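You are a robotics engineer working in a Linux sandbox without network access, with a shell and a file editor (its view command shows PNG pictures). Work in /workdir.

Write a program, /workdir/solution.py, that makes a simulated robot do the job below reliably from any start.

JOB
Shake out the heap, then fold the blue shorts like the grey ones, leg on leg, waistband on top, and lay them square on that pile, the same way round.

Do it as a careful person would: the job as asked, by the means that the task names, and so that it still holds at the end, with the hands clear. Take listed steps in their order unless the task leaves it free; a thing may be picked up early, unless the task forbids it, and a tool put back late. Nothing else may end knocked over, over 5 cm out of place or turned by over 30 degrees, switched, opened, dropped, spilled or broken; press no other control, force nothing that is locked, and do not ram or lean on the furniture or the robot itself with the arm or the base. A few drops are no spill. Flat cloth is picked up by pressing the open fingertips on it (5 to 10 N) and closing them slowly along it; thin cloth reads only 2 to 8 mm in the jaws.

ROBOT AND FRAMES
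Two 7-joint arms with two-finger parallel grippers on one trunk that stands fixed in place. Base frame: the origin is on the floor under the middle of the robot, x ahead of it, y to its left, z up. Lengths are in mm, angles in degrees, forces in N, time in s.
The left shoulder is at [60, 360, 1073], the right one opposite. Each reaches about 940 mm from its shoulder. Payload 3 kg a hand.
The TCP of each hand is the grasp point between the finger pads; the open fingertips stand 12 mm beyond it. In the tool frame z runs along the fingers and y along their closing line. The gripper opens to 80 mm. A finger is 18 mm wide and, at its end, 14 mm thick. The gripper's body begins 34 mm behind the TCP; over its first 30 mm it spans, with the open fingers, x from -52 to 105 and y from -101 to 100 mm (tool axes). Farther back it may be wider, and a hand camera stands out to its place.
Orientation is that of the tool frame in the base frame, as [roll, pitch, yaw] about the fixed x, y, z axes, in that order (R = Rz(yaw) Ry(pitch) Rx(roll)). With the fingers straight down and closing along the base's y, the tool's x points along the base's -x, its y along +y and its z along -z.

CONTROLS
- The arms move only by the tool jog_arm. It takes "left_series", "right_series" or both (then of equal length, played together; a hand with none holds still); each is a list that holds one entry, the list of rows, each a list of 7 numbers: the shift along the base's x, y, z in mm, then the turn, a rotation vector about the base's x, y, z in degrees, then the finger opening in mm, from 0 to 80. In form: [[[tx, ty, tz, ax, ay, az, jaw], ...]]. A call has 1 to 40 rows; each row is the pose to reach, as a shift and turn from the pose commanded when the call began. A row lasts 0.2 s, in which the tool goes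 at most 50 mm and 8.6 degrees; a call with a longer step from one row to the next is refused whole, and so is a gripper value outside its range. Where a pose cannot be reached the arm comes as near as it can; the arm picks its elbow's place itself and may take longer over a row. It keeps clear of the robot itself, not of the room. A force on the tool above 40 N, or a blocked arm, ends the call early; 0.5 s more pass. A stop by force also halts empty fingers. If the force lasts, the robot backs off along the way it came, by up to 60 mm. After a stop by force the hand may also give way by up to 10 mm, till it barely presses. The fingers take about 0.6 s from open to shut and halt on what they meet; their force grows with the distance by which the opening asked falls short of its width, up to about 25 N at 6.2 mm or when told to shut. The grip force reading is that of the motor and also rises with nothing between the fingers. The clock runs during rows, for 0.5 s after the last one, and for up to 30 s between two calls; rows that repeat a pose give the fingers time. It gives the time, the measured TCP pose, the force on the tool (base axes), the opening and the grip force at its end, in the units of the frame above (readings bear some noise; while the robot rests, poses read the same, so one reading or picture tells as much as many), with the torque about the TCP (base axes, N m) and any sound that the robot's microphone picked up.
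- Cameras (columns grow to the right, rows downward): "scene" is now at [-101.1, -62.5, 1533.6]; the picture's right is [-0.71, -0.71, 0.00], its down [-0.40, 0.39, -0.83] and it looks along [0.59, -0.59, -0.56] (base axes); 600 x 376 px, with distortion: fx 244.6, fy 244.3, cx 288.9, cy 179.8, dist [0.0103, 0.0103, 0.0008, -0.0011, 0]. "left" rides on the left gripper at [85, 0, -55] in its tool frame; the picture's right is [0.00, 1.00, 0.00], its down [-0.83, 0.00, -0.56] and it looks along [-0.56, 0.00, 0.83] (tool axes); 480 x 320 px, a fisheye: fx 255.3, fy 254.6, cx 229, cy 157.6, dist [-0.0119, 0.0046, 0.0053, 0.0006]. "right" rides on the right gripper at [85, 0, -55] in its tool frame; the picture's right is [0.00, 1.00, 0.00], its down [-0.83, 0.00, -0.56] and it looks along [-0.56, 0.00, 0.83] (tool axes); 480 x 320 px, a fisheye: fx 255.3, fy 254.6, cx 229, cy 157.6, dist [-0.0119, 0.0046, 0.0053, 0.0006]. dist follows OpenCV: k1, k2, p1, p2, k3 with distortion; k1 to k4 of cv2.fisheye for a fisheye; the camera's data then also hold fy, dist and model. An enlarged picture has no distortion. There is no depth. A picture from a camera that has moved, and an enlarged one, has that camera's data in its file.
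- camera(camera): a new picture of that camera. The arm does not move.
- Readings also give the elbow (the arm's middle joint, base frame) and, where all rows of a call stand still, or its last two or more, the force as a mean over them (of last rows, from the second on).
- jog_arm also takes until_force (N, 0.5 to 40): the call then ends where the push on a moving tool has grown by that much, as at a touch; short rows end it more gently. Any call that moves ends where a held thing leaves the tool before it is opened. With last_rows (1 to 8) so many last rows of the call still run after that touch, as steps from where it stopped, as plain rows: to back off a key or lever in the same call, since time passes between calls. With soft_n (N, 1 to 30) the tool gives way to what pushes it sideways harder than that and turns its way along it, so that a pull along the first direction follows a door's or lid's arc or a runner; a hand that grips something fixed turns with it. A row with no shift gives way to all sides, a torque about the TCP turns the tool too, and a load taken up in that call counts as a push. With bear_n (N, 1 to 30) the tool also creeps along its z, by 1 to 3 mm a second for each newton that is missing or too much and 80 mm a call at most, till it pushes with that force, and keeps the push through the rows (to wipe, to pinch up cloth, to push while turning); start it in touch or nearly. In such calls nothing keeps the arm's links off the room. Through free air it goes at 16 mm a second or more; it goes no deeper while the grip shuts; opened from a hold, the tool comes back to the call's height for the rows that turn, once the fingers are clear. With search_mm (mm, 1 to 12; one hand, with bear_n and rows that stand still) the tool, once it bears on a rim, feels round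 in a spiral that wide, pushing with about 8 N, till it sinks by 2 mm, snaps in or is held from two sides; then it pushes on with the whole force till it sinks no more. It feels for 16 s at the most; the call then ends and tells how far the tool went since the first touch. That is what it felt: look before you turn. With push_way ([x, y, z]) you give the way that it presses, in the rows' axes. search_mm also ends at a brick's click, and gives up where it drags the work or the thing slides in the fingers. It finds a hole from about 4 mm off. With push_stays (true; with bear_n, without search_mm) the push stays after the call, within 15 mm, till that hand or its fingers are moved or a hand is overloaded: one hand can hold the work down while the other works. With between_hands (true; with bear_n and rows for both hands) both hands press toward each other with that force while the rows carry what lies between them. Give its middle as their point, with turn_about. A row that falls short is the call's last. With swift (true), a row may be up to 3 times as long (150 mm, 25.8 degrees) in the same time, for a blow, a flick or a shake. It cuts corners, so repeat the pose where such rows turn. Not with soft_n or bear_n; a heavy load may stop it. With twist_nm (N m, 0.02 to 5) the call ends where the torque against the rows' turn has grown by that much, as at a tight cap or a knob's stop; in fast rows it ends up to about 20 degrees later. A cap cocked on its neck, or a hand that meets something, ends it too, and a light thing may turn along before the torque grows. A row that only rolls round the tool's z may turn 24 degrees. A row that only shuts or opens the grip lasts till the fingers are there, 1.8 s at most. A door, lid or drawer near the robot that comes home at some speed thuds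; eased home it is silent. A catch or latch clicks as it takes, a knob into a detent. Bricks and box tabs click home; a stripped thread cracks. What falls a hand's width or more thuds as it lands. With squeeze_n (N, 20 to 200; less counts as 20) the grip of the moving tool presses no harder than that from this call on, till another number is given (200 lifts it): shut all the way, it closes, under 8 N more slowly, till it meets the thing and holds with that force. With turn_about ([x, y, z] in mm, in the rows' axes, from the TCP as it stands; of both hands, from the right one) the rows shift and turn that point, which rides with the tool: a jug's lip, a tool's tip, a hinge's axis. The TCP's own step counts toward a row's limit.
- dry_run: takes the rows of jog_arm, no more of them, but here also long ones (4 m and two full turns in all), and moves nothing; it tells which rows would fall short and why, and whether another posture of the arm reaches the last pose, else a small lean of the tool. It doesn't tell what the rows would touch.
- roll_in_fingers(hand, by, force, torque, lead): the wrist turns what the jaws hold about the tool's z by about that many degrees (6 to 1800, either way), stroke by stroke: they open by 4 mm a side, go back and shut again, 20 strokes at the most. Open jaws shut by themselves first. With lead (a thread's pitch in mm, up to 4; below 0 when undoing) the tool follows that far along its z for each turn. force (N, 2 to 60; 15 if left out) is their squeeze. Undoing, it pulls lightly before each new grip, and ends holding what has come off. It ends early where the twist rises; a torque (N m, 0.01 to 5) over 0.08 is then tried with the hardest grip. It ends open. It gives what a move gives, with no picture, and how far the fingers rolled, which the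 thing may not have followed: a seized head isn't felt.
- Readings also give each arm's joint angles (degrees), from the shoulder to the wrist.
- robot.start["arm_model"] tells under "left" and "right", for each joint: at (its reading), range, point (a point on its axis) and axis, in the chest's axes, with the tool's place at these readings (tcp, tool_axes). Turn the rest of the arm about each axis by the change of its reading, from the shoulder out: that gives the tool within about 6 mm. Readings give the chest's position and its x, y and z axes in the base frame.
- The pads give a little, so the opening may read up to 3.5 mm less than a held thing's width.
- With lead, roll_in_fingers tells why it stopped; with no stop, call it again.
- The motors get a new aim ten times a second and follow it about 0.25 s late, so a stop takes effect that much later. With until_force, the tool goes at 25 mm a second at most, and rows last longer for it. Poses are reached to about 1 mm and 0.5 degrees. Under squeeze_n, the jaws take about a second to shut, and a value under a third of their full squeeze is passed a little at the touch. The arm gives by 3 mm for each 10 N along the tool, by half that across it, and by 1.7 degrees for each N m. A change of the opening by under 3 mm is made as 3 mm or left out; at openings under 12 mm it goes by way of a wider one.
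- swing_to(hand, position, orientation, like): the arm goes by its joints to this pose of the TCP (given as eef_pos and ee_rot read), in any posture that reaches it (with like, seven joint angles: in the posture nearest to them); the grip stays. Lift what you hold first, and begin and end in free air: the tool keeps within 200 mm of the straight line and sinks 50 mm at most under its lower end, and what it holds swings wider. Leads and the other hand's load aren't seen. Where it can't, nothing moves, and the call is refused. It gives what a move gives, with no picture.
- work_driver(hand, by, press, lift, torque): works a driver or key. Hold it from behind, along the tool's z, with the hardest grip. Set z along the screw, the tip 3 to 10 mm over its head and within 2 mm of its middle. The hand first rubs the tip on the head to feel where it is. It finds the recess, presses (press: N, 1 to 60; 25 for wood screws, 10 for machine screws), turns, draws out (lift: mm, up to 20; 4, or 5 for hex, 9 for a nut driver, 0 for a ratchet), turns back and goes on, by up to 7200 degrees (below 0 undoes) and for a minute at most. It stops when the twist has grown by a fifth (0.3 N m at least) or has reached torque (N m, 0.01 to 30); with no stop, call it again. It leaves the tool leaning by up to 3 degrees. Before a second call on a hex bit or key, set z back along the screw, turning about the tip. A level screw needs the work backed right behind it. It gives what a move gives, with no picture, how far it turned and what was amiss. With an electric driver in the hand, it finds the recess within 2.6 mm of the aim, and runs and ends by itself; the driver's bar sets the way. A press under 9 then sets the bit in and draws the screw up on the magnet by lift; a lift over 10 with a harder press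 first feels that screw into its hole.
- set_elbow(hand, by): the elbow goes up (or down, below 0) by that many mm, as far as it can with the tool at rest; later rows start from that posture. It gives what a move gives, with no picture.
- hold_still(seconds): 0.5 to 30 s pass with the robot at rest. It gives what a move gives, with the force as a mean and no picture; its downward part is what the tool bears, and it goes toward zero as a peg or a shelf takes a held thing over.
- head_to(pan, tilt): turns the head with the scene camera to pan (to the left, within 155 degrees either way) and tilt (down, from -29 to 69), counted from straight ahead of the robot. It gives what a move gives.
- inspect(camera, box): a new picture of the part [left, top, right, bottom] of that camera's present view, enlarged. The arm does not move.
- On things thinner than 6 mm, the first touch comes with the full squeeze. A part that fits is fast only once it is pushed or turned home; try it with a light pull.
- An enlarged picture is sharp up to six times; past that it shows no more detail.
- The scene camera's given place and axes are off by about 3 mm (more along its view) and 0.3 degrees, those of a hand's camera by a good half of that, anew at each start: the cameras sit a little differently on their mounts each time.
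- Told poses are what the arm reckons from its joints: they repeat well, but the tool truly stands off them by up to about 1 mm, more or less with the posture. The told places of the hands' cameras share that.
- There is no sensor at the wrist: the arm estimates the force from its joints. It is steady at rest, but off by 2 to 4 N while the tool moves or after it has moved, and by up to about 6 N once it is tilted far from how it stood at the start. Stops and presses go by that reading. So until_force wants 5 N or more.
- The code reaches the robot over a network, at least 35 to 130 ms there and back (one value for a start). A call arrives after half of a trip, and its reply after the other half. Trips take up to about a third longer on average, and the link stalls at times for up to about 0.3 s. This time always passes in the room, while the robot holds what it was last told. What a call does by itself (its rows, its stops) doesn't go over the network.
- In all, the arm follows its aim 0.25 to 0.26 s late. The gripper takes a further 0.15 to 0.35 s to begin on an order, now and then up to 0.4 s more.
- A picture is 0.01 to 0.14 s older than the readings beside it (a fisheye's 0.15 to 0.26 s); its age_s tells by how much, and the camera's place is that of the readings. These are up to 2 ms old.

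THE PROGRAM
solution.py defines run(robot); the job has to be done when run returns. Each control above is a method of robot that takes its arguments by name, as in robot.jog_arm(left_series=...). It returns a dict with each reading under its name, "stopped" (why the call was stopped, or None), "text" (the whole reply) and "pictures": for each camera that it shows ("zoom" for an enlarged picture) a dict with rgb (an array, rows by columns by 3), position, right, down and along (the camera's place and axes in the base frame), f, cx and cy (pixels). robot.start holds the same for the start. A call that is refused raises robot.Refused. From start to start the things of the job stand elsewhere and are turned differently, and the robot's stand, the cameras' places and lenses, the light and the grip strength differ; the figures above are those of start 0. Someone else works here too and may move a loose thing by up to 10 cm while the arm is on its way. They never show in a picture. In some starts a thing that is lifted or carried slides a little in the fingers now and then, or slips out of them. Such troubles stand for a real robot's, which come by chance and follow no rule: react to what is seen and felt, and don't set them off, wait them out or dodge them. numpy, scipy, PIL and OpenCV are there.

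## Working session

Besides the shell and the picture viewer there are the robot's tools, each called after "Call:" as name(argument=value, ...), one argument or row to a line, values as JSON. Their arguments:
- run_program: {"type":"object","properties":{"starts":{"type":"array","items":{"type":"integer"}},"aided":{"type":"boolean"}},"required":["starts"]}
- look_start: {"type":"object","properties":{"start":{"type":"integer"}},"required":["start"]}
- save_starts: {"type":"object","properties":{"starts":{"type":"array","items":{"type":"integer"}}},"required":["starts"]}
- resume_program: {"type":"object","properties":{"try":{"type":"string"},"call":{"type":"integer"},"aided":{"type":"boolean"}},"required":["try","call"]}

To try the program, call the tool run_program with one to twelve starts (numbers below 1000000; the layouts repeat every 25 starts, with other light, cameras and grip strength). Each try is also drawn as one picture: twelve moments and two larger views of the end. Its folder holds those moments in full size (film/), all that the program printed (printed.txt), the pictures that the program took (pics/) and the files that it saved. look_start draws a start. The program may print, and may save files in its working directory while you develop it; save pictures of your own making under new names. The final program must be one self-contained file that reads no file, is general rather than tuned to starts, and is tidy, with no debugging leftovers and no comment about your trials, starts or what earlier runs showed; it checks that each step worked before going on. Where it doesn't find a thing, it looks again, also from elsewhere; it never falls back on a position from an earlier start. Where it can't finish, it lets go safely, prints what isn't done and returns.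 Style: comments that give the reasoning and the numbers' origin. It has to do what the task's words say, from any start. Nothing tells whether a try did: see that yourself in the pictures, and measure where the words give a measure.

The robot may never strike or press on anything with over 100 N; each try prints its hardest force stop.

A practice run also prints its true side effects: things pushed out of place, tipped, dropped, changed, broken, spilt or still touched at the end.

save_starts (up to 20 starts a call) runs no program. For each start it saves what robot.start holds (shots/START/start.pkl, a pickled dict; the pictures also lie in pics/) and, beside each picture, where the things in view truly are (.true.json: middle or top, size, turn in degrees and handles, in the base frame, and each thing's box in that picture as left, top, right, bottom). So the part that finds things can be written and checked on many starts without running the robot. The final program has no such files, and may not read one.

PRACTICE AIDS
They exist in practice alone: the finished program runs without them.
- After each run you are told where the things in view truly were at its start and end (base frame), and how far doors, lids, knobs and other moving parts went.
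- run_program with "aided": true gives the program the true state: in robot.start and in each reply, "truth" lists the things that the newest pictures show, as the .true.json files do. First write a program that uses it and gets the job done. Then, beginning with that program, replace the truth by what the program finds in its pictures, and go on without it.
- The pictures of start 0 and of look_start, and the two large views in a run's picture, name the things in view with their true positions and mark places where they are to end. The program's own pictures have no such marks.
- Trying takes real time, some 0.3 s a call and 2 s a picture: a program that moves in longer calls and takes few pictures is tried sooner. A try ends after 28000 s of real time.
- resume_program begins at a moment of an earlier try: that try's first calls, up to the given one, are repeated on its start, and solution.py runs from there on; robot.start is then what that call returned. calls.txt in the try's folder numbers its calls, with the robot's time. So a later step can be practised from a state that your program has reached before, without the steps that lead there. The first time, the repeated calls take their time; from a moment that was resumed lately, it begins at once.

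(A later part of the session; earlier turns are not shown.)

View /workdir/v1.png

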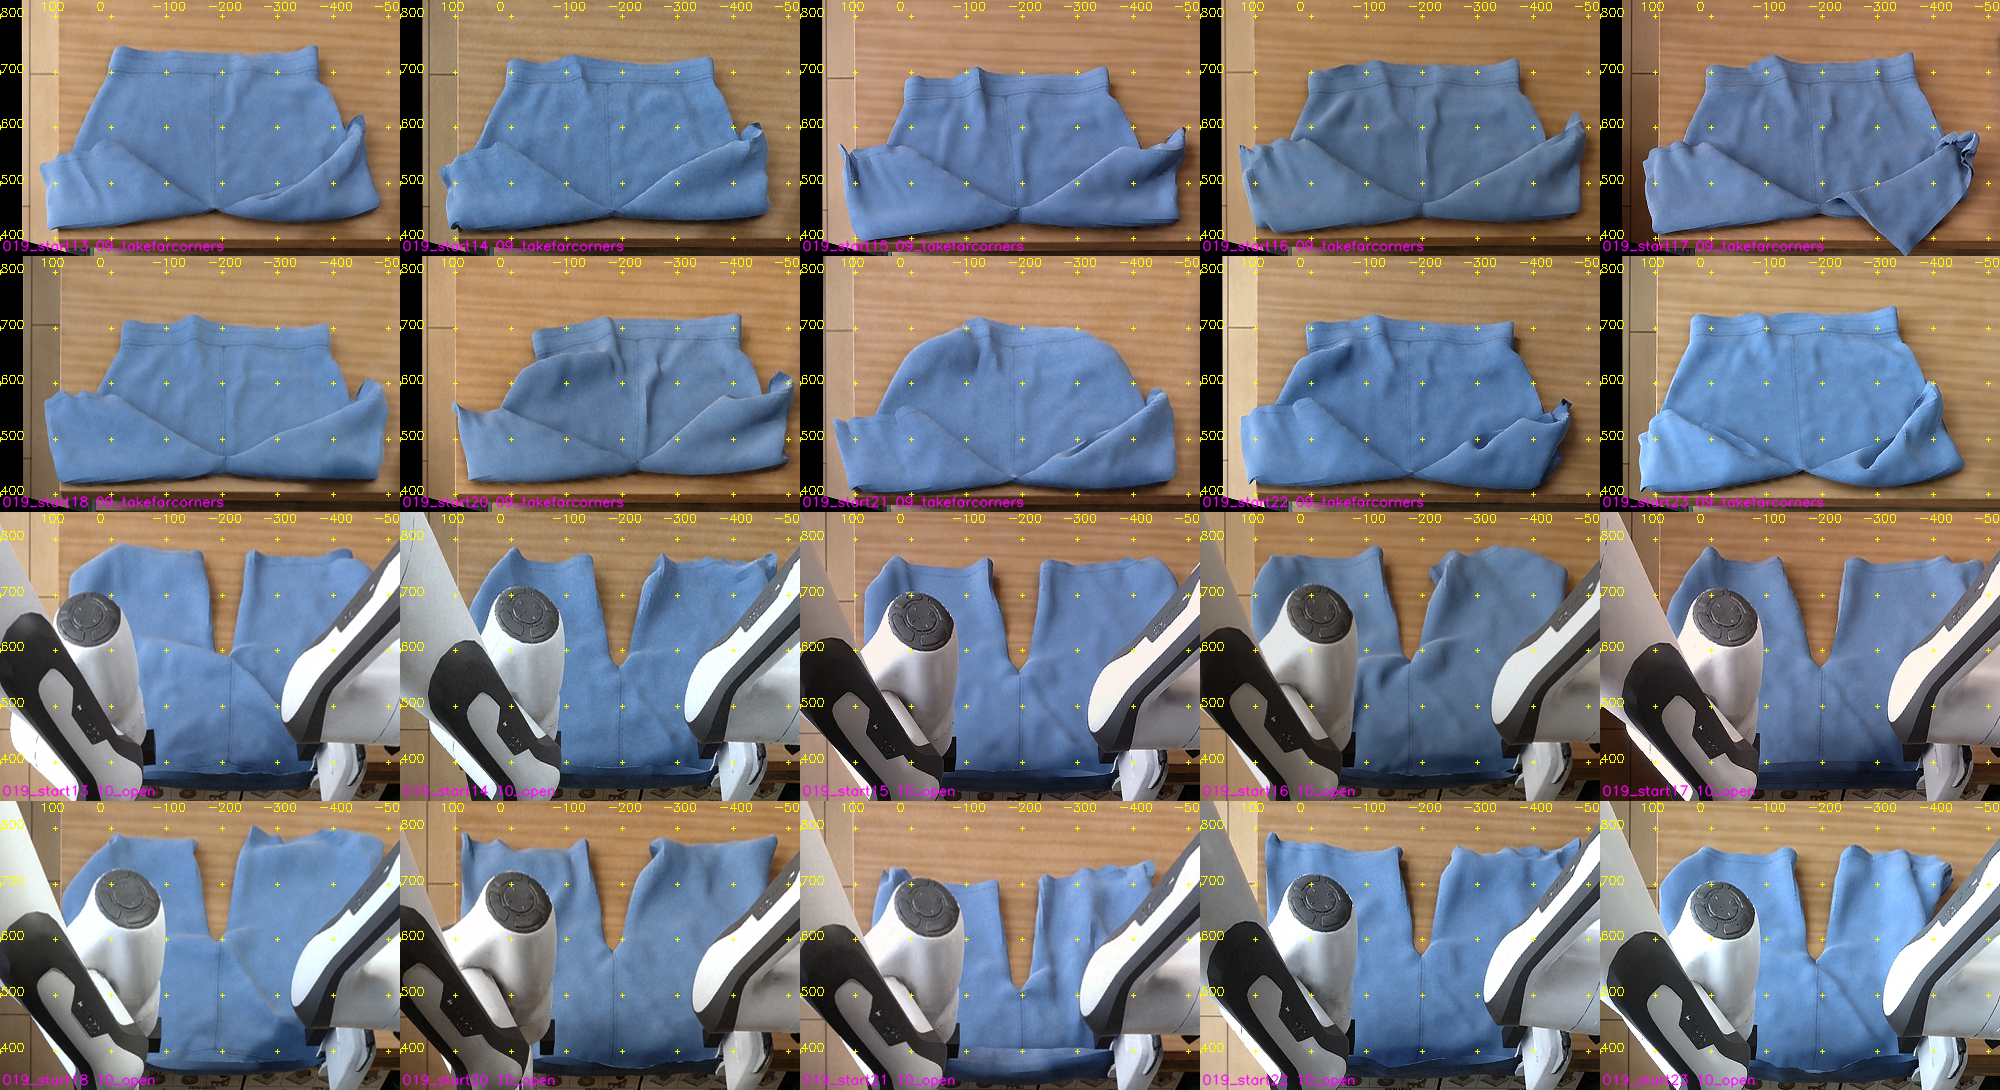

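```bash
cd /workdir; cat dev/main.py
```

```text
"""Shake out the blue shorts, fold them like the grey ones and lay them on that pile."""
import cv2
import numpy as np
from scipy import ndimage as ndi
from scipy.interpolate import CubicHermiteSpline
from scipy.optimize import minimize
from scipy.spatial.transform import Rotation as Rot, Slerp

LEFT, RIGHT = HANDS = ('left', 'right')
SHOULDER = {LEFT: np.array([60, 360, 1073.]), RIGHT: np.array([60, -360, 1073.])}
OUTWARD = {LEFT: 1, RIGHT: -1}
PARK = {LEFT: [480, 280, 1000, -90, 0, 0], RIGHT: [480, -600, 1000, 90, 0, 0]}
WRIST_NEAR, WRIST_FAR = 262, 694

TABLE = 745.
TABLE_X, TABLE_Y = (405, 1185), (-1075, 100)
PILE_TOP = TABLE + 32
OUTLINE = np.array([(-131, 140), (131, 140), (131, -44), (69, -65), (66, -140), (-95, -140), (-131, -122)], float)

SEAM_DROP = 25
BAND_BITE = 20, 70
TILT = 0
DRAG_HEIGHT = 65
DRAG_BITE = 13, 46, -4


class Trouble(Exception):
    """A step did not work; the text says how that showed."""


# ---------------------------------------------------------------- geometry

def unit(v):
    return np.asarray(v, float) / np.linalg.norm(v)


def bearing(v):
    return float(np.degrees(np.arctan2(v[1], v[0])))


def along(angle):
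    return np.array([np.cos(np.radians(angle)), np.sin(np.radians(angle))])


def axes(angle):
    return np.array([along(angle), along(angle + 90)])


def wrap(angle, period=360.):
    return (angle + period / 2) % period - period / 2


def frame(angles):
    a = np.atleast_2d(angles).astype(float)
    return (Rot.from_euler('z', a[:, :1], degrees=True) * Rot.from_euler('y', 180, degrees=True)
            * Rot.from_euler('XY', a[:, 1:] * [1, -1], degrees=True))


def wrist_distance(hand, place, fingers):
    centre = place - 207 * fingers - SHOULDER[hand]
    ahead = (centre * fingers).sum(-1)
    return np.hypot(ahead, np.linalg.norm(centre - ahead[..., None] * fingers, axis=-1) - 88)


def reachable_turns(hand, poses):
    turns, places = frame(poses[:, 3:]), poses[:, :3]
    fingers = turns.apply([0, 0, 1])
    out = (places - SHOULDER[hand]) * [1, 1, 0]
    axis = np.cross(out / np.linalg.norm(out, axis=1)[:, None], [0, 0, 1])
    way = np.where(wrist_distance(hand, places, fingers) < WRIST_NEAR, -1, 1)
    lean = (way[:, None] * np.radians(np.arange(0, 70, .25)))[..., None]
    leaned = (fingers[:, None] * np.cos(lean) + np.cross(axis, fingers)[:, None] * np.sin(lean)
              + (axis * (axis * fingers).sum(1)[:, None])[:, None] * (1 - np.cos(lean)))
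    reach = wrist_distance(hand, places[:, None], leaned)
    lack = np.maximum(reach - WRIST_FAR, WRIST_NEAR - reach).clip(0) + 25 * abs(lean[..., 0]) * (reach > WRIST_FAR)
    return Rot.from_rotvec(axis * lean[np.arange(len(poses)), lack.argmin(1)]) * turns


def side_lean(hand, spot, yaw, tip, least=0):
    place = np.array([*spot, TABLE + 14])
    sides = np.arange(least, 22.) if least or along(yaw) @ (place - SHOULDER[hand])[:2] > 0 else -np.arange(38.)
    fingers = frame(np.c_[np.full_like(sides, yaw), np.full_like(sides, tip), sides]).apply([0, 0, 1])
    reach = wrist_distance(hand, place, fingers)
    if reach.min() > WRIST_FAR + 12:
        raise Trouble(f'the cloth at {np.round(spot)} is out of the {hand} hand\'s reach')
    return sides[np.maximum(reach, WRIST_FAR - 2).argmin()]


# ---------------------------------------------------------------- arms

class Arms:
    def __init__(self, robot):
        self.robot, self.state = robot, robot.start
        self.jaw = {h: 0. if self.width(h) < 15 else min(80., round(self.width(h))) for h in HANDS}
        self.angles = {h: np.array([wrap(bearing(-self.turn(h).apply([1, 0, 0])) + 45 * OUTWARD[h])
                                    - 45 * OUTWARD[h], 0, 0]) for h in HANDS}

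    def place(self, hand):
        return np.array(self.state[hand + '_eef_pos'], float)

    def turn(self, hand):
        return Rot.from_euler('xyz', self.state[hand + '_ee_rot'], degrees=True)

    def width(self, hand):
        return self.state[hand + '_width']

    def holds(self, hand):
        return self.jaw[hand] == 0 and self.width(hand) > .8

    def span(self):
        return float(np.linalg.norm(self.place(LEFT) - self.place(RIGHT)))

    def check_hold(self, hands):
        for hand in hands:
            if not self.holds(hand):
                raise Trouble(f'the {hand} hand has lost the cloth')

    def play(self, tracks, **options):
        series = {}
        for hand, (places, turns, jaws) in tracks.items():
            rows = np.c_[places - self.place(hand), (turns * self.turn(hand).inv()).as_rotvec(degrees=True), jaws]
            series[hand + '_series'] = [rows.tolist()]
            self.jaw[hand] = jaws[-1]
        self.state = self.robot.jog_arm(**series, **options)
        return self.state['stopped']

    def shift(self, offsets, jaws=None, **options):
        return self.play({h: (self.place(h) + np.array(o, float), Rot.concatenate([self.turn(h)] * len(o)),
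                              np.full(len(o), self.jaw[h]) if jaws is None else np.array(jaws, float))
                          for h, o in offsets.items()}, **options)

    def go(self, ways, speed=45., jaw=None):
        fine = {}
        for hand, way in ways.items():
            knots = [np.r_[self.place(hand), self.angles[hand]]]
            for point in [way] if np.isscalar(way[0]) else way:
                knots.append(np.r_[point, knots[-1][len(point):]])
            t = np.linspace(0, len(knots) - 1, 20 * len(knots) - 19)
            poses = np.stack([np.interp(t, np.arange(len(knots)), c) for c in np.transpose(knots)], 1)
            turns = reachable_turns(hand, poses)
            start_error = (self.turn(hand) * turns[0].inv()).as_rotvec()
            fine[hand] = poses, Rot.from_rotvec(np.outer((1 - t).clip(0), start_error)) * turns
        needs = [np.maximum(np.linalg.norm(np.diff(poses[:, :3], axis=0), axis=1) / speed,
                            np.degrees((turns[1:] * turns[:-1].inv()).magnitude()) / 8.2)
                 for poses, turns in fine.values()]
        clock = np.r_[0, np.cumsum(np.max(needs, 0) + 1e-6)]
        count = int(np.ceil(clock[-1]))
        steps = np.r_[.35, .7, np.ones(count - 2), .7, .35] if count > 2 else np.ones(count)
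        times = np.minimum(np.cumsum(steps) / steps.sum() * clock[-1], clock[-1])
        for first in range(0, len(times), 39):
            part = times[max(first - 1, 0):first + 39]
            poses = {h: np.stack([np.interp(part, clock, c) for c in fine[h][0].T], 1) for h in fine}
            stopped = self.play({h: (poses[h][:, :3], Slerp(clock, fine[h][1])(part),
                                     np.full(len(part), float(self.jaw[h] if jaw is None else jaw))) for h in fine})
            for hand in fine:
                self.angles[hand] = poses[hand][-1, 3:]
            if stopped:
                raise Trouble(stopped[:90])
            for hand in fine:
                if np.linalg.norm(poses[hand][-1, :3] - self.place(hand)) > 15:
                    raise Trouble(f'the {hand} arm fell short of {poses[hand][-1].round()}')

    def both(self, points, middle=None, span=None, speed=45.):
        middle = (self.place(LEFT)[1] + self.place(RIGHT)[1]) / 2 if middle is None else middle
        span = self.span() if span is None else span
        self.go({h: [[x, middle + OUTWARD[h] * span / 2, TABLE + z] for x, z in points] for h in HANDS}, speed)
        self.check_hold(HANDS)

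    def park(self, hands=HANDS):
        self.go({h: [[*self.place(h)[:2], max(self.place(h)[2], TABLE + 130)], PARK[h]] for h in hands}, jaw=80)

    def fingertip_height(self, hand):
        half = self.width(hand) / 2 + 14
        corners = self.turn(hand).apply([[x, y, 12] for x in (-9, 9) for y in (-half, half)])
        return self.place(hand)[2] + corners[:, 2].min() - TABLE

    def pinch(self, hand, press):
        opening = self.jaw[hand]
        for _ in range(3):
            self.shift({hand: [[0, 0, -4 * i] for i in range(1, 13)]}, until_force=5)
            touch = self.place(hand)[2]
            if self.fingertip_height(hand) < 1.2 and not self.angles[hand][1]:
                relief = .6 + .3 * max(self.state[hand + '_contact_force'][2], 0)
                stopped = self.shift({hand: [[0, 0, relief]] * 4}, [opening, 0, 0, 0], squeeze_n=30)
            else:
                stopped = self.shift({hand: [[0, 0, 0]] * 4}, [opening, 0, 0, 0], squeeze_n=30,
                                     bear_n=press, push_way=[0, 0, -1])
            if not stopped:
                break
            if self.width(hand) < 25:
                self.shift({hand: [[0, 0, 1]] * 2}, [0, 0], squeeze_n=30)
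                break
            self.shift({hand: [[0, 0, max(2, touch + 10 - self.place(hand)[2])]]}, [opening])
        return self.holds(hand)

    def take(self, grips, opening, press, ground=TABLE):
        """grips[hand] = (spot, yaw, tip, least side lean)"""
        ways = {}
        for hand, (spot, yaw, tip, least) in grips.items():
            angles = [yaw, tip, side_lean(hand, spot, yaw, tip, least)]
            ways[hand] = [[*self.place(hand)[:2], max(self.place(hand)[2], ground + 100)],
                          [*spot, ground + 110, *angles], [*spot, ground + 36, *angles]]
        self.go(ways, jaw=opening)
        return [hand for hand in grips if not self.pinch(hand, press)]

    def release(self, hands, opening=80, away=(0, 0, 100)):
        self.shift({h: [[0, 0, 0]] for h in hands}, [opening])
        self.go({h: self.place(h) + away for h in hands})

    def shake(self, hands, way=(.5, 0, .85)):
        offsets = [np.multiply(way, a) for a in (40, 40, -40, -40, 40, 40, 0, 0)]
        self.shift({h: offsets for h in hands}, swift=True)
        self.check_hold(hands)

    def tighten(self, most, ease):
        self.shift({h: [[0, OUTWARD[h] * 5 * i, 0] for i in range(1, most // 10 + 1)] for h in HANDS}, until_force=6)
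        taut = self.span()
        self.check_hold(HANDS)
        self.shift({h: [[0, -OUTWARD[h] * ease, 0]] for h in HANDS})
        return taut

    def hold_up(self, x, middle, height, span):
        gap = (self.place(LEFT) - self.place(RIGHT))[:2]
        span = min(span, np.linalg.norm(gap) - 10)
        self.go({h: [[*(self.place(h)[:2] - OUTWARD[h] * .03 * gap), max(self.place(h)[2], TABLE + 130)],
                     [x, middle + OUTWARD[h] * span / 2, TABLE + height,
                      self.angles[h][0] + wrap(90 - bearing(gap)), 0, max(self.angles[h][2], 0)]] for h in HANDS})
        self.check_hold(HANDS)


# ---------------------------------------------------------------- eyes

def project(picture, points):
    offset = np.asarray(points, float) - picture['position']
    x, y, z = (offset @ np.array(picture[k]) for k in ('right', 'down', 'along'))
    k = picture.get('dist')
    if picture.get('model') == 'fisheye':
        radius = np.hypot(x, y) + 1e-9
        angle = np.arctan2(radius, z)
        scale = angle * np.polyval([*k[::-1], 1], angle ** 2) / radius
        u, v = x * scale, y * scale
    else:
        u, v = x / np.maximum(z, 1e-3), y / np.maximum(z, 1e-3)
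        if k is not None and len(k) == 5:
            r2 = u * u + v * v
            gain = np.polyval([k[4], k[1], k[0], 1], r2)
            u, v = (u * gain + 2 * k[2] * u * v + k[3] * (r2 + 2 * u * u),
                    v * gain + k[2] * (r2 + 2 * v * v) + 2 * k[3] * u * v)
    return np.stack([picture['f'] * u + picture['cx'], picture.get('fy', picture['f']) * v + picture['cy']], -1)


def blueness(picture, points):
    pixels = np.clip(project(picture, points), -1e4, 1e4).astype(np.float32)
    rgb = cv2.GaussianBlur(picture['rgb'].astype(np.float32), (0, 0), .8) + 3
    return cv2.remap(np.log(rgb[..., 2] / rgb[..., 0]), pixels[..., 0], pixels[..., 1], cv2.INTER_LINEAR,
                     borderValue=np.nan)


def plane(xs, ys, z, step=2.):
    x, y = np.meshgrid(np.arange(*xs, step), np.arange(*ys, step), indexing='ij')
    return np.stack([x, y, np.full_like(x, z)], -1)


def largest(mask):
    labels, count = ndi.label(ndi.binary_opening(mask))
    if not count:
        return labels > 0
    return ndi.binary_fill_holes(labels == 1 + np.bincount(labels.ravel())[1:].argmax())


def tip_of(points, way, inset):
    reach = points @ way
    tip = points[reach > reach.max() - 6].mean(0)
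    inward = unit(points[np.linalg.norm(points - tip, axis=1) < 60].mean(0) - tip)
    return tip + inset * inward, bearing(-inward)


def far_corners(points):
    heading = 0.
    for depth in 120, 70, 70:
        ahead = points @ along(heading)
        far = points[ahead > ahead.max() - depth]
        left, right = (far[(far @ along(heading + turn)).argmax()] for turn in (35, -35))
        heading = np.clip(wrap(bearing(left - right) - 90), -35, 35)
    return left, right


def outline_contrast(score, corner, step, pose):
    edges = np.roll(OUTLINE, -1, 0) - OUTLINE
    total = 0.
    for start, edge in zip(OUTLINE, edges):
        normal = unit([edge[1], -edge[0]])
        line = start + np.arange(2, np.linalg.norm(edge), 4)[:, None] * unit(edge)
        for depth in np.arange(-11, 12, 2):
            cells = ((line + depth * normal) @ axes(pose[2]) + pose[:2] - corner) / step
            total += np.sign(depth) * ndi.map_coordinates(score, cells.T, order=1).sum()
    return total / (6 * np.linalg.norm(edges, axis=1).sum() / 4)


def fit_outline(score, grid, headings):
    """Pose (x, y, heading) of the folded outline in a map that is 1 on the garment and 0 beside it."""
    corner, step = grid[0, 0, :2], grid[1, 0, 0] - grid[0, 0, 0]
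    coarse, best = score[::2, ::2].astype(np.float32), (-np.inf,)
    half = int(215 / step / 2)
    for heading in headings:
        shape = np.zeros((2 * half + 1,) * 2, np.uint8)
        cv2.fillPoly(shape, [np.round((OUTLINE @ axes(heading))[:, ::-1] / step / 2 + half).astype(np.int32)], 1)
        rim = ndi.binary_dilation(shape, iterations=5) & ~shape.astype(bool)
        match = cv2.filter2D(coarse, -1, shape / shape.sum() - rim / rim.sum(), borderType=cv2.BORDER_CONSTANT)
        cell = np.unravel_index(match.argmax(), match.shape)
        best = max(best, (match[cell], *(corner + 2 * step * np.array(cell)), heading))
    start = np.array(best[1:])
    fine = minimize(lambda pose: -outline_contrast(score, corner, step, pose), start, method='Nelder-Mead',
                    options=dict(initial_simplex=np.vstack([start, start + np.diag([5, 5, 2])]), xatol=.2, fatol=1e-3))
    return fine.x, -fine.fun


class Eyes:
    def __init__(self, robot, arms):
        self.robot, self.arms = robot, arms
        self.scene = robot.start['pictures'].get('scene')
        self.grey = {}

    def turn_head(self, pan, tilt=42):
        self.arms.state = self.robot.head_to(pan=pan, tilt=tilt)
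        self.scene = self.robot.camera(camera='scene')['pictures']['scene']
        if 'scene' not in self.grey:
            colour = blueness(self.scene, plane(TABLE_X, TABLE_Y, TABLE, 4))
            wood = np.nanpercentile(colour, 30)
< truncated 21 characters >['scene'] = np.median(colour[(colour > wood + .45) & (colour < wood + .9)])

    def zoom(self, points):
        pixels = project(self.scene, points.reshape(-1, 3))
        box = np.clip([pixels.min(0), pixels.max(0)], 0, self.scene['rgb'].shape[1::-1])
        return self.robot.inspect(camera='scene', box=box.astype(int).ravel().tolist())['pictures']['zoom']

    def blue(self, grid):
        mask = largest(blueness(self.zoom(grid), grid) > self.grey['scene'] + .22)
        if mask.sum() < 500:
            raise Trouble('the blue shorts are not in view')
        return mask

    def on_table(self, height=3, xs=(TABLE_X[0] + 2, 1000), ys=(-650, 160)):
        grid = plane(xs, ys, TABLE + height)
        return grid[self.blue(grid)][:, :2]

    def hanging(self, top, across, half_width):
        """Outline of cloth that hangs from the point top: rows of (offset along across, drop)."""
        drop, offset = np.meshgrid(np.arange(0, top[2] - TABLE + 60, 3), np.arange(-half_width, half_width, 3.),
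                                   indexing='ij')
        mask = self.blue(top + offset[..., None] * [*across, 0] - drop[..., None] * [0, 0, 1])
        return np.c_[offset[mask], drop[mask]]

    def from_above(self, spot, height):
        yaw = bearing(spot - SHOULDER[RIGHT][:2]) + 180
        camera = frame([yaw, 0, -24]).apply([85, 0, -55])[0]
        lifted = [*self.arms.place(RIGHT)[:2], max(self.arms.place(RIGHT)[2], TABLE + 150)]
        self.arms.go({RIGHT: [lifted, [*(np.r_[spot, TABLE + 440] - camera), yaw, 0, -24]]}, jaw=80)
        picture = self.robot.camera(camera=RIGHT)['pictures'][RIGHT]
        grid = plane((max(spot[0] - 300, TABLE_X[0] - 20), spot[0] + 300), (spot[1] - 330, spot[1] + 330), height)
        return grid, blueness(picture, grid)

    def pile(self):
        for spot in np.array([[620., -740], [620, -450], [800, -700]]):
            for _ in range(3):
                grid, colour = self.from_above(spot, PILE_TOP)
                wood = np.nanpercentile(colour, 30)
                colour = np.nan_to_num(colour, nan=wood) - wood
                score = np.clip(colour / .55, 0, 1) * (ndi.uniform_filter(colour > 1.05, 25, float) < .8)
                pose, contrast = fit_outline(score, grid, range(-180, 180, 4))
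                if contrast < .3:
                    break
                if np.linalg.norm(pose[:2] - spot) < 60:
                    self.grey[RIGHT] = wood + np.median(colour[np.linalg.norm(grid[..., :2] - pose[:2], axis=-1) < 90])
                    print(f'pile at {pose.round(1)}, contrast {contrast:.2f}')
                    return pose
                spot = pose[:2]
        raise Trouble('the grey pile is not to be seen')

    def blue_from_above(self, spot, height):
        grid, colour = self.from_above(np.array(spot, float), height)
        mask = largest(colour > self.grey.get(RIGHT, np.nanpercentile(colour, 30) + .65) + .22)
        if mask.sum() < 500:
            raise Trouble('the blue shorts are not in view')
        return grid, mask

    def folded(self, spot, height):
        grid, mask = self.blue_from_above(spot, height)
        pose, _ = fit_outline(mask.astype(float), grid, range(-32, 33, 4))
        return pose, grid[mask][:, :2]


# ---------------------------------------------------------------- shaking out

def take_tip(arms, eyes, hand, way):
    for inset in 25, 40, 55:
        spot, yaw = tip_of(eyes.on_table(), np.array(way), inset)
        usual = 0 if way[0] else -90 * OUTWARD[hand]
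        if not arms.take({hand: (spot, usual + wrap(yaw - usual, 180), 0, 0)}, 70, 6):
            return
        arms.release([hand], away=(0, 0, 150))
    raise Trouble('a corner of the shorts could not be pinched')


def take_heap(arms, eyes):
    for height in 65, 0, 0:
        arms.go({LEFT: PARK[LEFT], RIGHT: [*PARK[RIGHT][:3], 0, 0, 0]}, jaw=80)
        points = eyes.on_table(25, (TABLE_X[0] + 2, 1100), (-700, 160))
        grid, mask = eyes.blue_from_above(points.mean(0), TABLE + 25)
        if height:
            spot = (grid[mask][:, :2].min(0) + grid[mask][:, :2].max(0)) / 2
            print(f'heap at {spot}')
            arms.go({RIGHT: [*spot, TABLE + 155, 0, 0, 0]})
            arms.go({RIGHT: [*spot, TABLE + height]}, 25)
            arms.shift({RIGHT: [[0, 0, 0]]}, [0], squeeze_n=30)
        else:
            depth = ndi.distance_transform_edt(mask)
            arms.take({RIGHT: (grid[depth == depth.max()][0, :2], 0, 0, 0)}, 80, 6)
        if arms.holds(RIGHT):
            return
        arms.release([RIGHT])
    raise Trouble('the heap could not be gripped')


def hang_and_trail(arms, eyes, height):
    arms.go({RIGHT: [arms.place(RIGHT) + [0, 0, 150], [570, 50, TABLE + height, 90, 0, 0]]})
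    arms.shake([RIGHT], (0, 0, 1))
    top = arms.place(RIGHT)
    across = along(bearing(top - eyes.scene['position']) + 90)
    length = min(eyes.hanging(top, across, 250)[:, 1].max(), height)
    print(f'hanging from one hand: {length:.0f} mm long')
    arms.go({RIGHT: [[570, 50, TABLE + length - 50], [570, -530, TABLE + min(240, .4 * length)]]}, 35)
    return length


def hold_by_hems(arms, eyes, ease):
    for _ in range(3):
        arms.hold_up(*((480, -210, 475) if ease < 10 else (520, -200, 505)), 470)
        taut = arms.tighten(260, ease)
        arms.shake(HANDS)
        offset, drop = eyes.hanging((arms.place(LEFT) + arms.place(RIGHT)) / 2, (0, 1), 400).T
        bottom, aside = np.ptp(offset[drop > drop.max() - 100]), offset[drop > drop.max() - 20].mean()
        print(f'two corners held: {taut:.0f} mm apart, hanging {drop.max():.0f} mm deep, '
              f'{bottom:.0f} mm wide at the bottom, lowest {aside:.0f} mm off the middle')
        if taut < 525 or drop.max() < 380:
            break
        if bottom > 245 or abs(aside) < 60:
            return taut
        arms.both([(410, 470), (440, 420), (820, 55)], 80 - arms.span() / 2, speed=35)
        hand = LEFT if aside > 0 else RIGHT
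        arms.release([hand])
        take_tip(arms, eyes, hand, (-1, 0))
        ease = 45
    return None


def find_hems(arms, eyes):
    take_heap(arms, eyes)
    hang_and_trail(arms, eyes, 535)
    for _ in range(6):
        arms.go({RIGHT: [570, -450, TABLE + 70]}, 35)
        arms.release([RIGHT], away=(0, 0, 120))
        take_tip(arms, eyes, RIGHT, (0, 1))
        if hang_and_trail(arms, eyes, 705) > 560:
            take_tip(arms, eyes, LEFT, (0, 1))
            taut = hold_by_hems(arms, eyes, 5)
            if taut:
                return taut
            let_go_left(arms)
            hang_and_trail(arms, eyes, 705)
    raise Trouble('the two hems could not be found')


def let_go_left(arms):
    arms.both([(540, 540)], -100, min(arms.span(), 320))
    arms.release([LEFT], away=(0, 100, 0))
    arms.park([LEFT])


def edge_grips(left, right, inset, aside=(18, 18)):
    across = unit(left - right)
    heading = wrap(bearing(across) - 90)
    return {hand: (corner - inset * along(heading) - OUTWARD[hand] * side * across,
                   heading - 90 * OUTWARD[hand], 4 * OUTWARD[hand], 0)
            for hand, corner, side in zip(HANDS, (left, right), aside)}


def take_far_corners(arms, eyes, least_width, height=3):
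    for deeper in 0, 10, 20:
        left, right = far_corners(eyes.on_table(height))
        width = np.linalg.norm(left - right)
        print(f'far corners {left} {right}: {width:.0f} mm apart')
        if width < least_width:
            raise Trouble(f'the far edge is only {width:.0f} mm wide')
        if not arms.take(edge_grips(left, right, 20 + deeper), 70, 10):
            return width
        arms.release(HANDS)
        arms.park()
    raise Trouble('the corners could not be pinched')


def lay_down_and_take_far_end(arms, eyes, middle, span, least_width):
    arms.both([(715, 480), (690, 390), (545, 305), (430, 205), (470, 130), (545, 55)], middle, span, 35)
    arms.release(HANDS)
    arms.park()
    return take_far_corners(arms, eyes, least_width)


def shake_out(arms, eyes):
    taut = find_hems(arms, eyes)
    for _ in range(3):
        width = lay_down_and_take_far_end(arms, eyes, 110 - (taut - 90) / 2, taut - 90, 220)
        arms.hold_up(480, -190, 525, 300)
        taut = arms.tighten(90, 3)
        arms.shake(HANDS)
        print(f'waistband held: {taut:.0f} mm between the hands')
        if 340 < width < 400 and 315 < taut < 365:
            return
        lay_down_and_take_far_end(arms, eyes, -190, None, 380)
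        taut = hold_by_hems(arms, eyes, 45)
        if not taut:
            break
    raise Trouble('the waistband does not come out straight')


# ---------------------------------------------------------------- folding

def fold_leg_on_leg(arms, eyes):
    arms.both([(800, 480), (770, 390), (600, 310), (375, 120), (355, 45)], -190, speed=35)
    snap(eyes, 'open')
    arms.both([(330, 200), (315, 279)], -115, speed=35)
    arms.both([(405, 256), (473, 228), (565, 160), (640, 75), (668, 28)], speed=30)
    arms.release(HANDS, 50, (20, 0, 90))
    for deeper in 0, 10, 20:
        arms.park()
        points = eyes.on_table(5)
        left, right = far_corners(points)
        across = unit(left - right)
        heading = wrap(bearing(across) - 90)
        print(f'waistband lies {np.linalg.norm(left - right):.0f} mm wide at {left} {right}')
        ahead, aside = axes(heading) @ (points - (left + right) / 2).T
        reach = aside[abs(ahead + SEAM_DROP) < 6].max() - 13 - deeper
        middle = (left + right) / 2 - SEAM_DROP * along(heading)
        if not arms.take({RIGHT: (middle + reach * across, heading, 0, 0)}, 50, 6):
            break
        arms.release([RIGHT])
    else:
        raise Trouble('the side seam could not be pinched')
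    arc = [[*(middle + (11 + (reach - 11) * np.cos(t)) * across - 70 * np.sin(t) * along(heading)), TABLE + 36 + 115 * np.sin(t),
            heading, -20 * t / np.pi, 0] for t in np.linspace(0, np.pi, 9)]
    arms.go({RIGHT: arc}, 30)
    arms.check_hold([RIGHT])
    arms.release([RIGHT], 40, (*(-55 * across), -6))
    arms.park([RIGHT])
    return middle, across


def take_folded_band(arms, eyes, middle, across):
    inset, opening = BAND_BITE
    for deeper in 0, 8, 16:
        points = eyes.on_table(8)
        fold, ends = far_corners(points[(points - middle) @ across < 20])
        width = np.linalg.norm(fold - ends)
        print(f'folded waistband: {width:.0f} mm wide at {fold} {ends}')
        if not 150 < width < 230:
            raise Trouble(f'the folded waistband is {width:.0f} mm wide')
        grips = edge_grips(fold, ends, inset + deeper, (18, 24))
        if not any(arms.take({hand: (*grips[hand][:3], 17)}, opening, 10) for hand in (RIGHT, LEFT)):
            return
        arms.release(HANDS, 60)
        arms.park()
    raise Trouble('the folded waistband could not be pinched')


def fold_across(arms, eyes):
    end = np.array([700, -90.])

    def carry(points, span, speed=45):
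        ways = {hand: [] for hand in HANDS}
        for x, z, tilt in points:
            sin, cos = along(tilt)[::-1]
            middle = np.array([end[0] + x, end[1] - z * sin, TABLE + z])
            for hand in HANDS:
                ways[hand].append([*(middle + OUTWARD[hand] * span / 2 * np.array([sin * cos, cos * cos, sin])),
                                   -90 * OUTWARD[hand] - tilt, 0, 17])
        arms.go(ways, speed)
        arms.check_hold(HANDS)

    arms.go({h: arms.place(h) + [-30, 0, 115] for h in HANDS})
    snap(eyes, 'lifted')
    carry([(-180, 525, 0)], np.linalg.norm((arms.place(LEFT) - arms.place(RIGHT))[:2]) - 4)
    span = arms.tighten(40, 3) - 6
    print(f'folded waistband held: {span:.0f} mm between the hands')
    if TILT:
        carry([(-180, 525, TILT)], span)
    arms.shake(HANDS)
    carry([(70, 505, TILT)], span)
    eyes.hanging((arms.place(LEFT) + arms.place(RIGHT)) / 2, (0, 1), 300)
    carry([(70, 440, TILT), (30, 380, .85 * TILT), (-130, 300, .3 * TILT), (-335, 250, 0)], span, 30)
    snap(eyes, 'landed', RIGHT)
    snap(eyes, 'landed')
    carry([(-245, 230, 0), (-180, 205, 0), (-95, 145, 0), (-25, 70, 0), (0, 28, 0)], span, 25)
    arms.release(HANDS, 50, (20, 0, 90))
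    arms.park([LEFT])
    return end + [-110, -55]


def misfit(points, pose):
    local = (points - pose[:2]) @ axes(pose[2]).T
    low, high = np.percentile(local, [.1, 99.9], axis=0)
    return np.r_[OUTLINE.min(0) - low, high - OUTLINE.max(0)]


def drag_onto_pile(arms, eyes, spot):
    pile = eyes.pile()
    pose, points = eyes.folded(spot, TABLE + 10)
    print(f'folded shorts at {pose.round(1)}, edges out by {misfit(points, pose).round()} (near, right, far, left)')
    watch(arms)
    local = (points - pose[:2]) @ axes(pose[2]).T
    inset, opening, tip = DRAG_BITE
    grip = np.array([-20, local[abs(local[:, 0] + 20) < 6, 1].min() + inset])
    if arms.take({RIGHT: (pose[:2] + grip @ axes(pose[2]), pose[2], tip, 0)}, opening, 10):
        raise Trouble('the folded shorts could not be pinched')
    arm = grip - [-20, 13]
    hitch = np.linalg.norm(arm) + 10300 / np.linalg.norm(arm)
    first, last = pose[2] + bearing(arm), pile[2] + bearing(arm)
    goal = pile[:2] + grip @ axes(pile[2])
    ends = [arms.place(RIGHT)[:2] - hitch * along(first), goal - (hitch + 30) * along(last)]
    length = np.linalg.norm(ends[1] - ends[0])
    curve = CubicHermiteSpline([0, 1], ends, [length * along(first), length * along(last)])
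    way = []
    for t in np.linspace(0, 1, 17):
        turn = wrap(bearing(curve(t, 1)) - first)
        way.append([*(curve(t) + hitch * along(first + turn)), TABLE + DRAG_HEIGHT, pose[2] + turn, 0, 0])
    arms.go({RIGHT: way[:10]}, 20)
    snap(eyes, 'drag', LEFT)
    arms.go({RIGHT: way[10:14]}, 20)
    snap(eyes, 'drag', LEFT)
    arms.go({RIGHT: way[14:] + [[*goal, PILE_TOP + 30]]}, 20)
    arms.check_hold([RIGHT])
    snap(eyes, 'drag', LEFT)
    arms.release([RIGHT], opening, (*(20 * along(last)), 110))
    pose, points = eyes.folded(pile[:2], PILE_TOP + 8)
    print(f'on the pile: off by {(pose - pile).round(1)}, edges out by {misfit(points, pile).round()}')


def put_down(arms):
    if all(arms.holds(h) for h in HANDS):
        arms.shift({LEFT: [[0, 0, 0]]}, [80])
    for hand in sorted(HANDS, key=arms.holds):
        if arms.holds(hand):
            arms.go({hand: [arms.place(hand) + [0, 0, 100], [560, -100, TABLE + 680, -90 * OUTWARD[hand], 0, 0],
                            [640, -140, TABLE + 500], [640, -200, TABLE + 110]]})
            arms.release([hand])
        arms.park([hand])


def run(robot):
    arms = Arms(robot)
    eyes = Eyes(robot, arms)
    eyes.turn_head(-15)
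    for _ in range(ATTEMPTS):
        try:
            shake_out(arms, eyes)
            take_folded_band(arms, eyes, *fold_leg_on_leg(arms, eyes))
            drag_onto_pile(arms, eyes, fold_across(arms, eyes))
            return
        except (Trouble, robot.Refused) as trouble:
            print('trouble:', trouble)
            put_down(arms)
ATTEMPTS = 3
```

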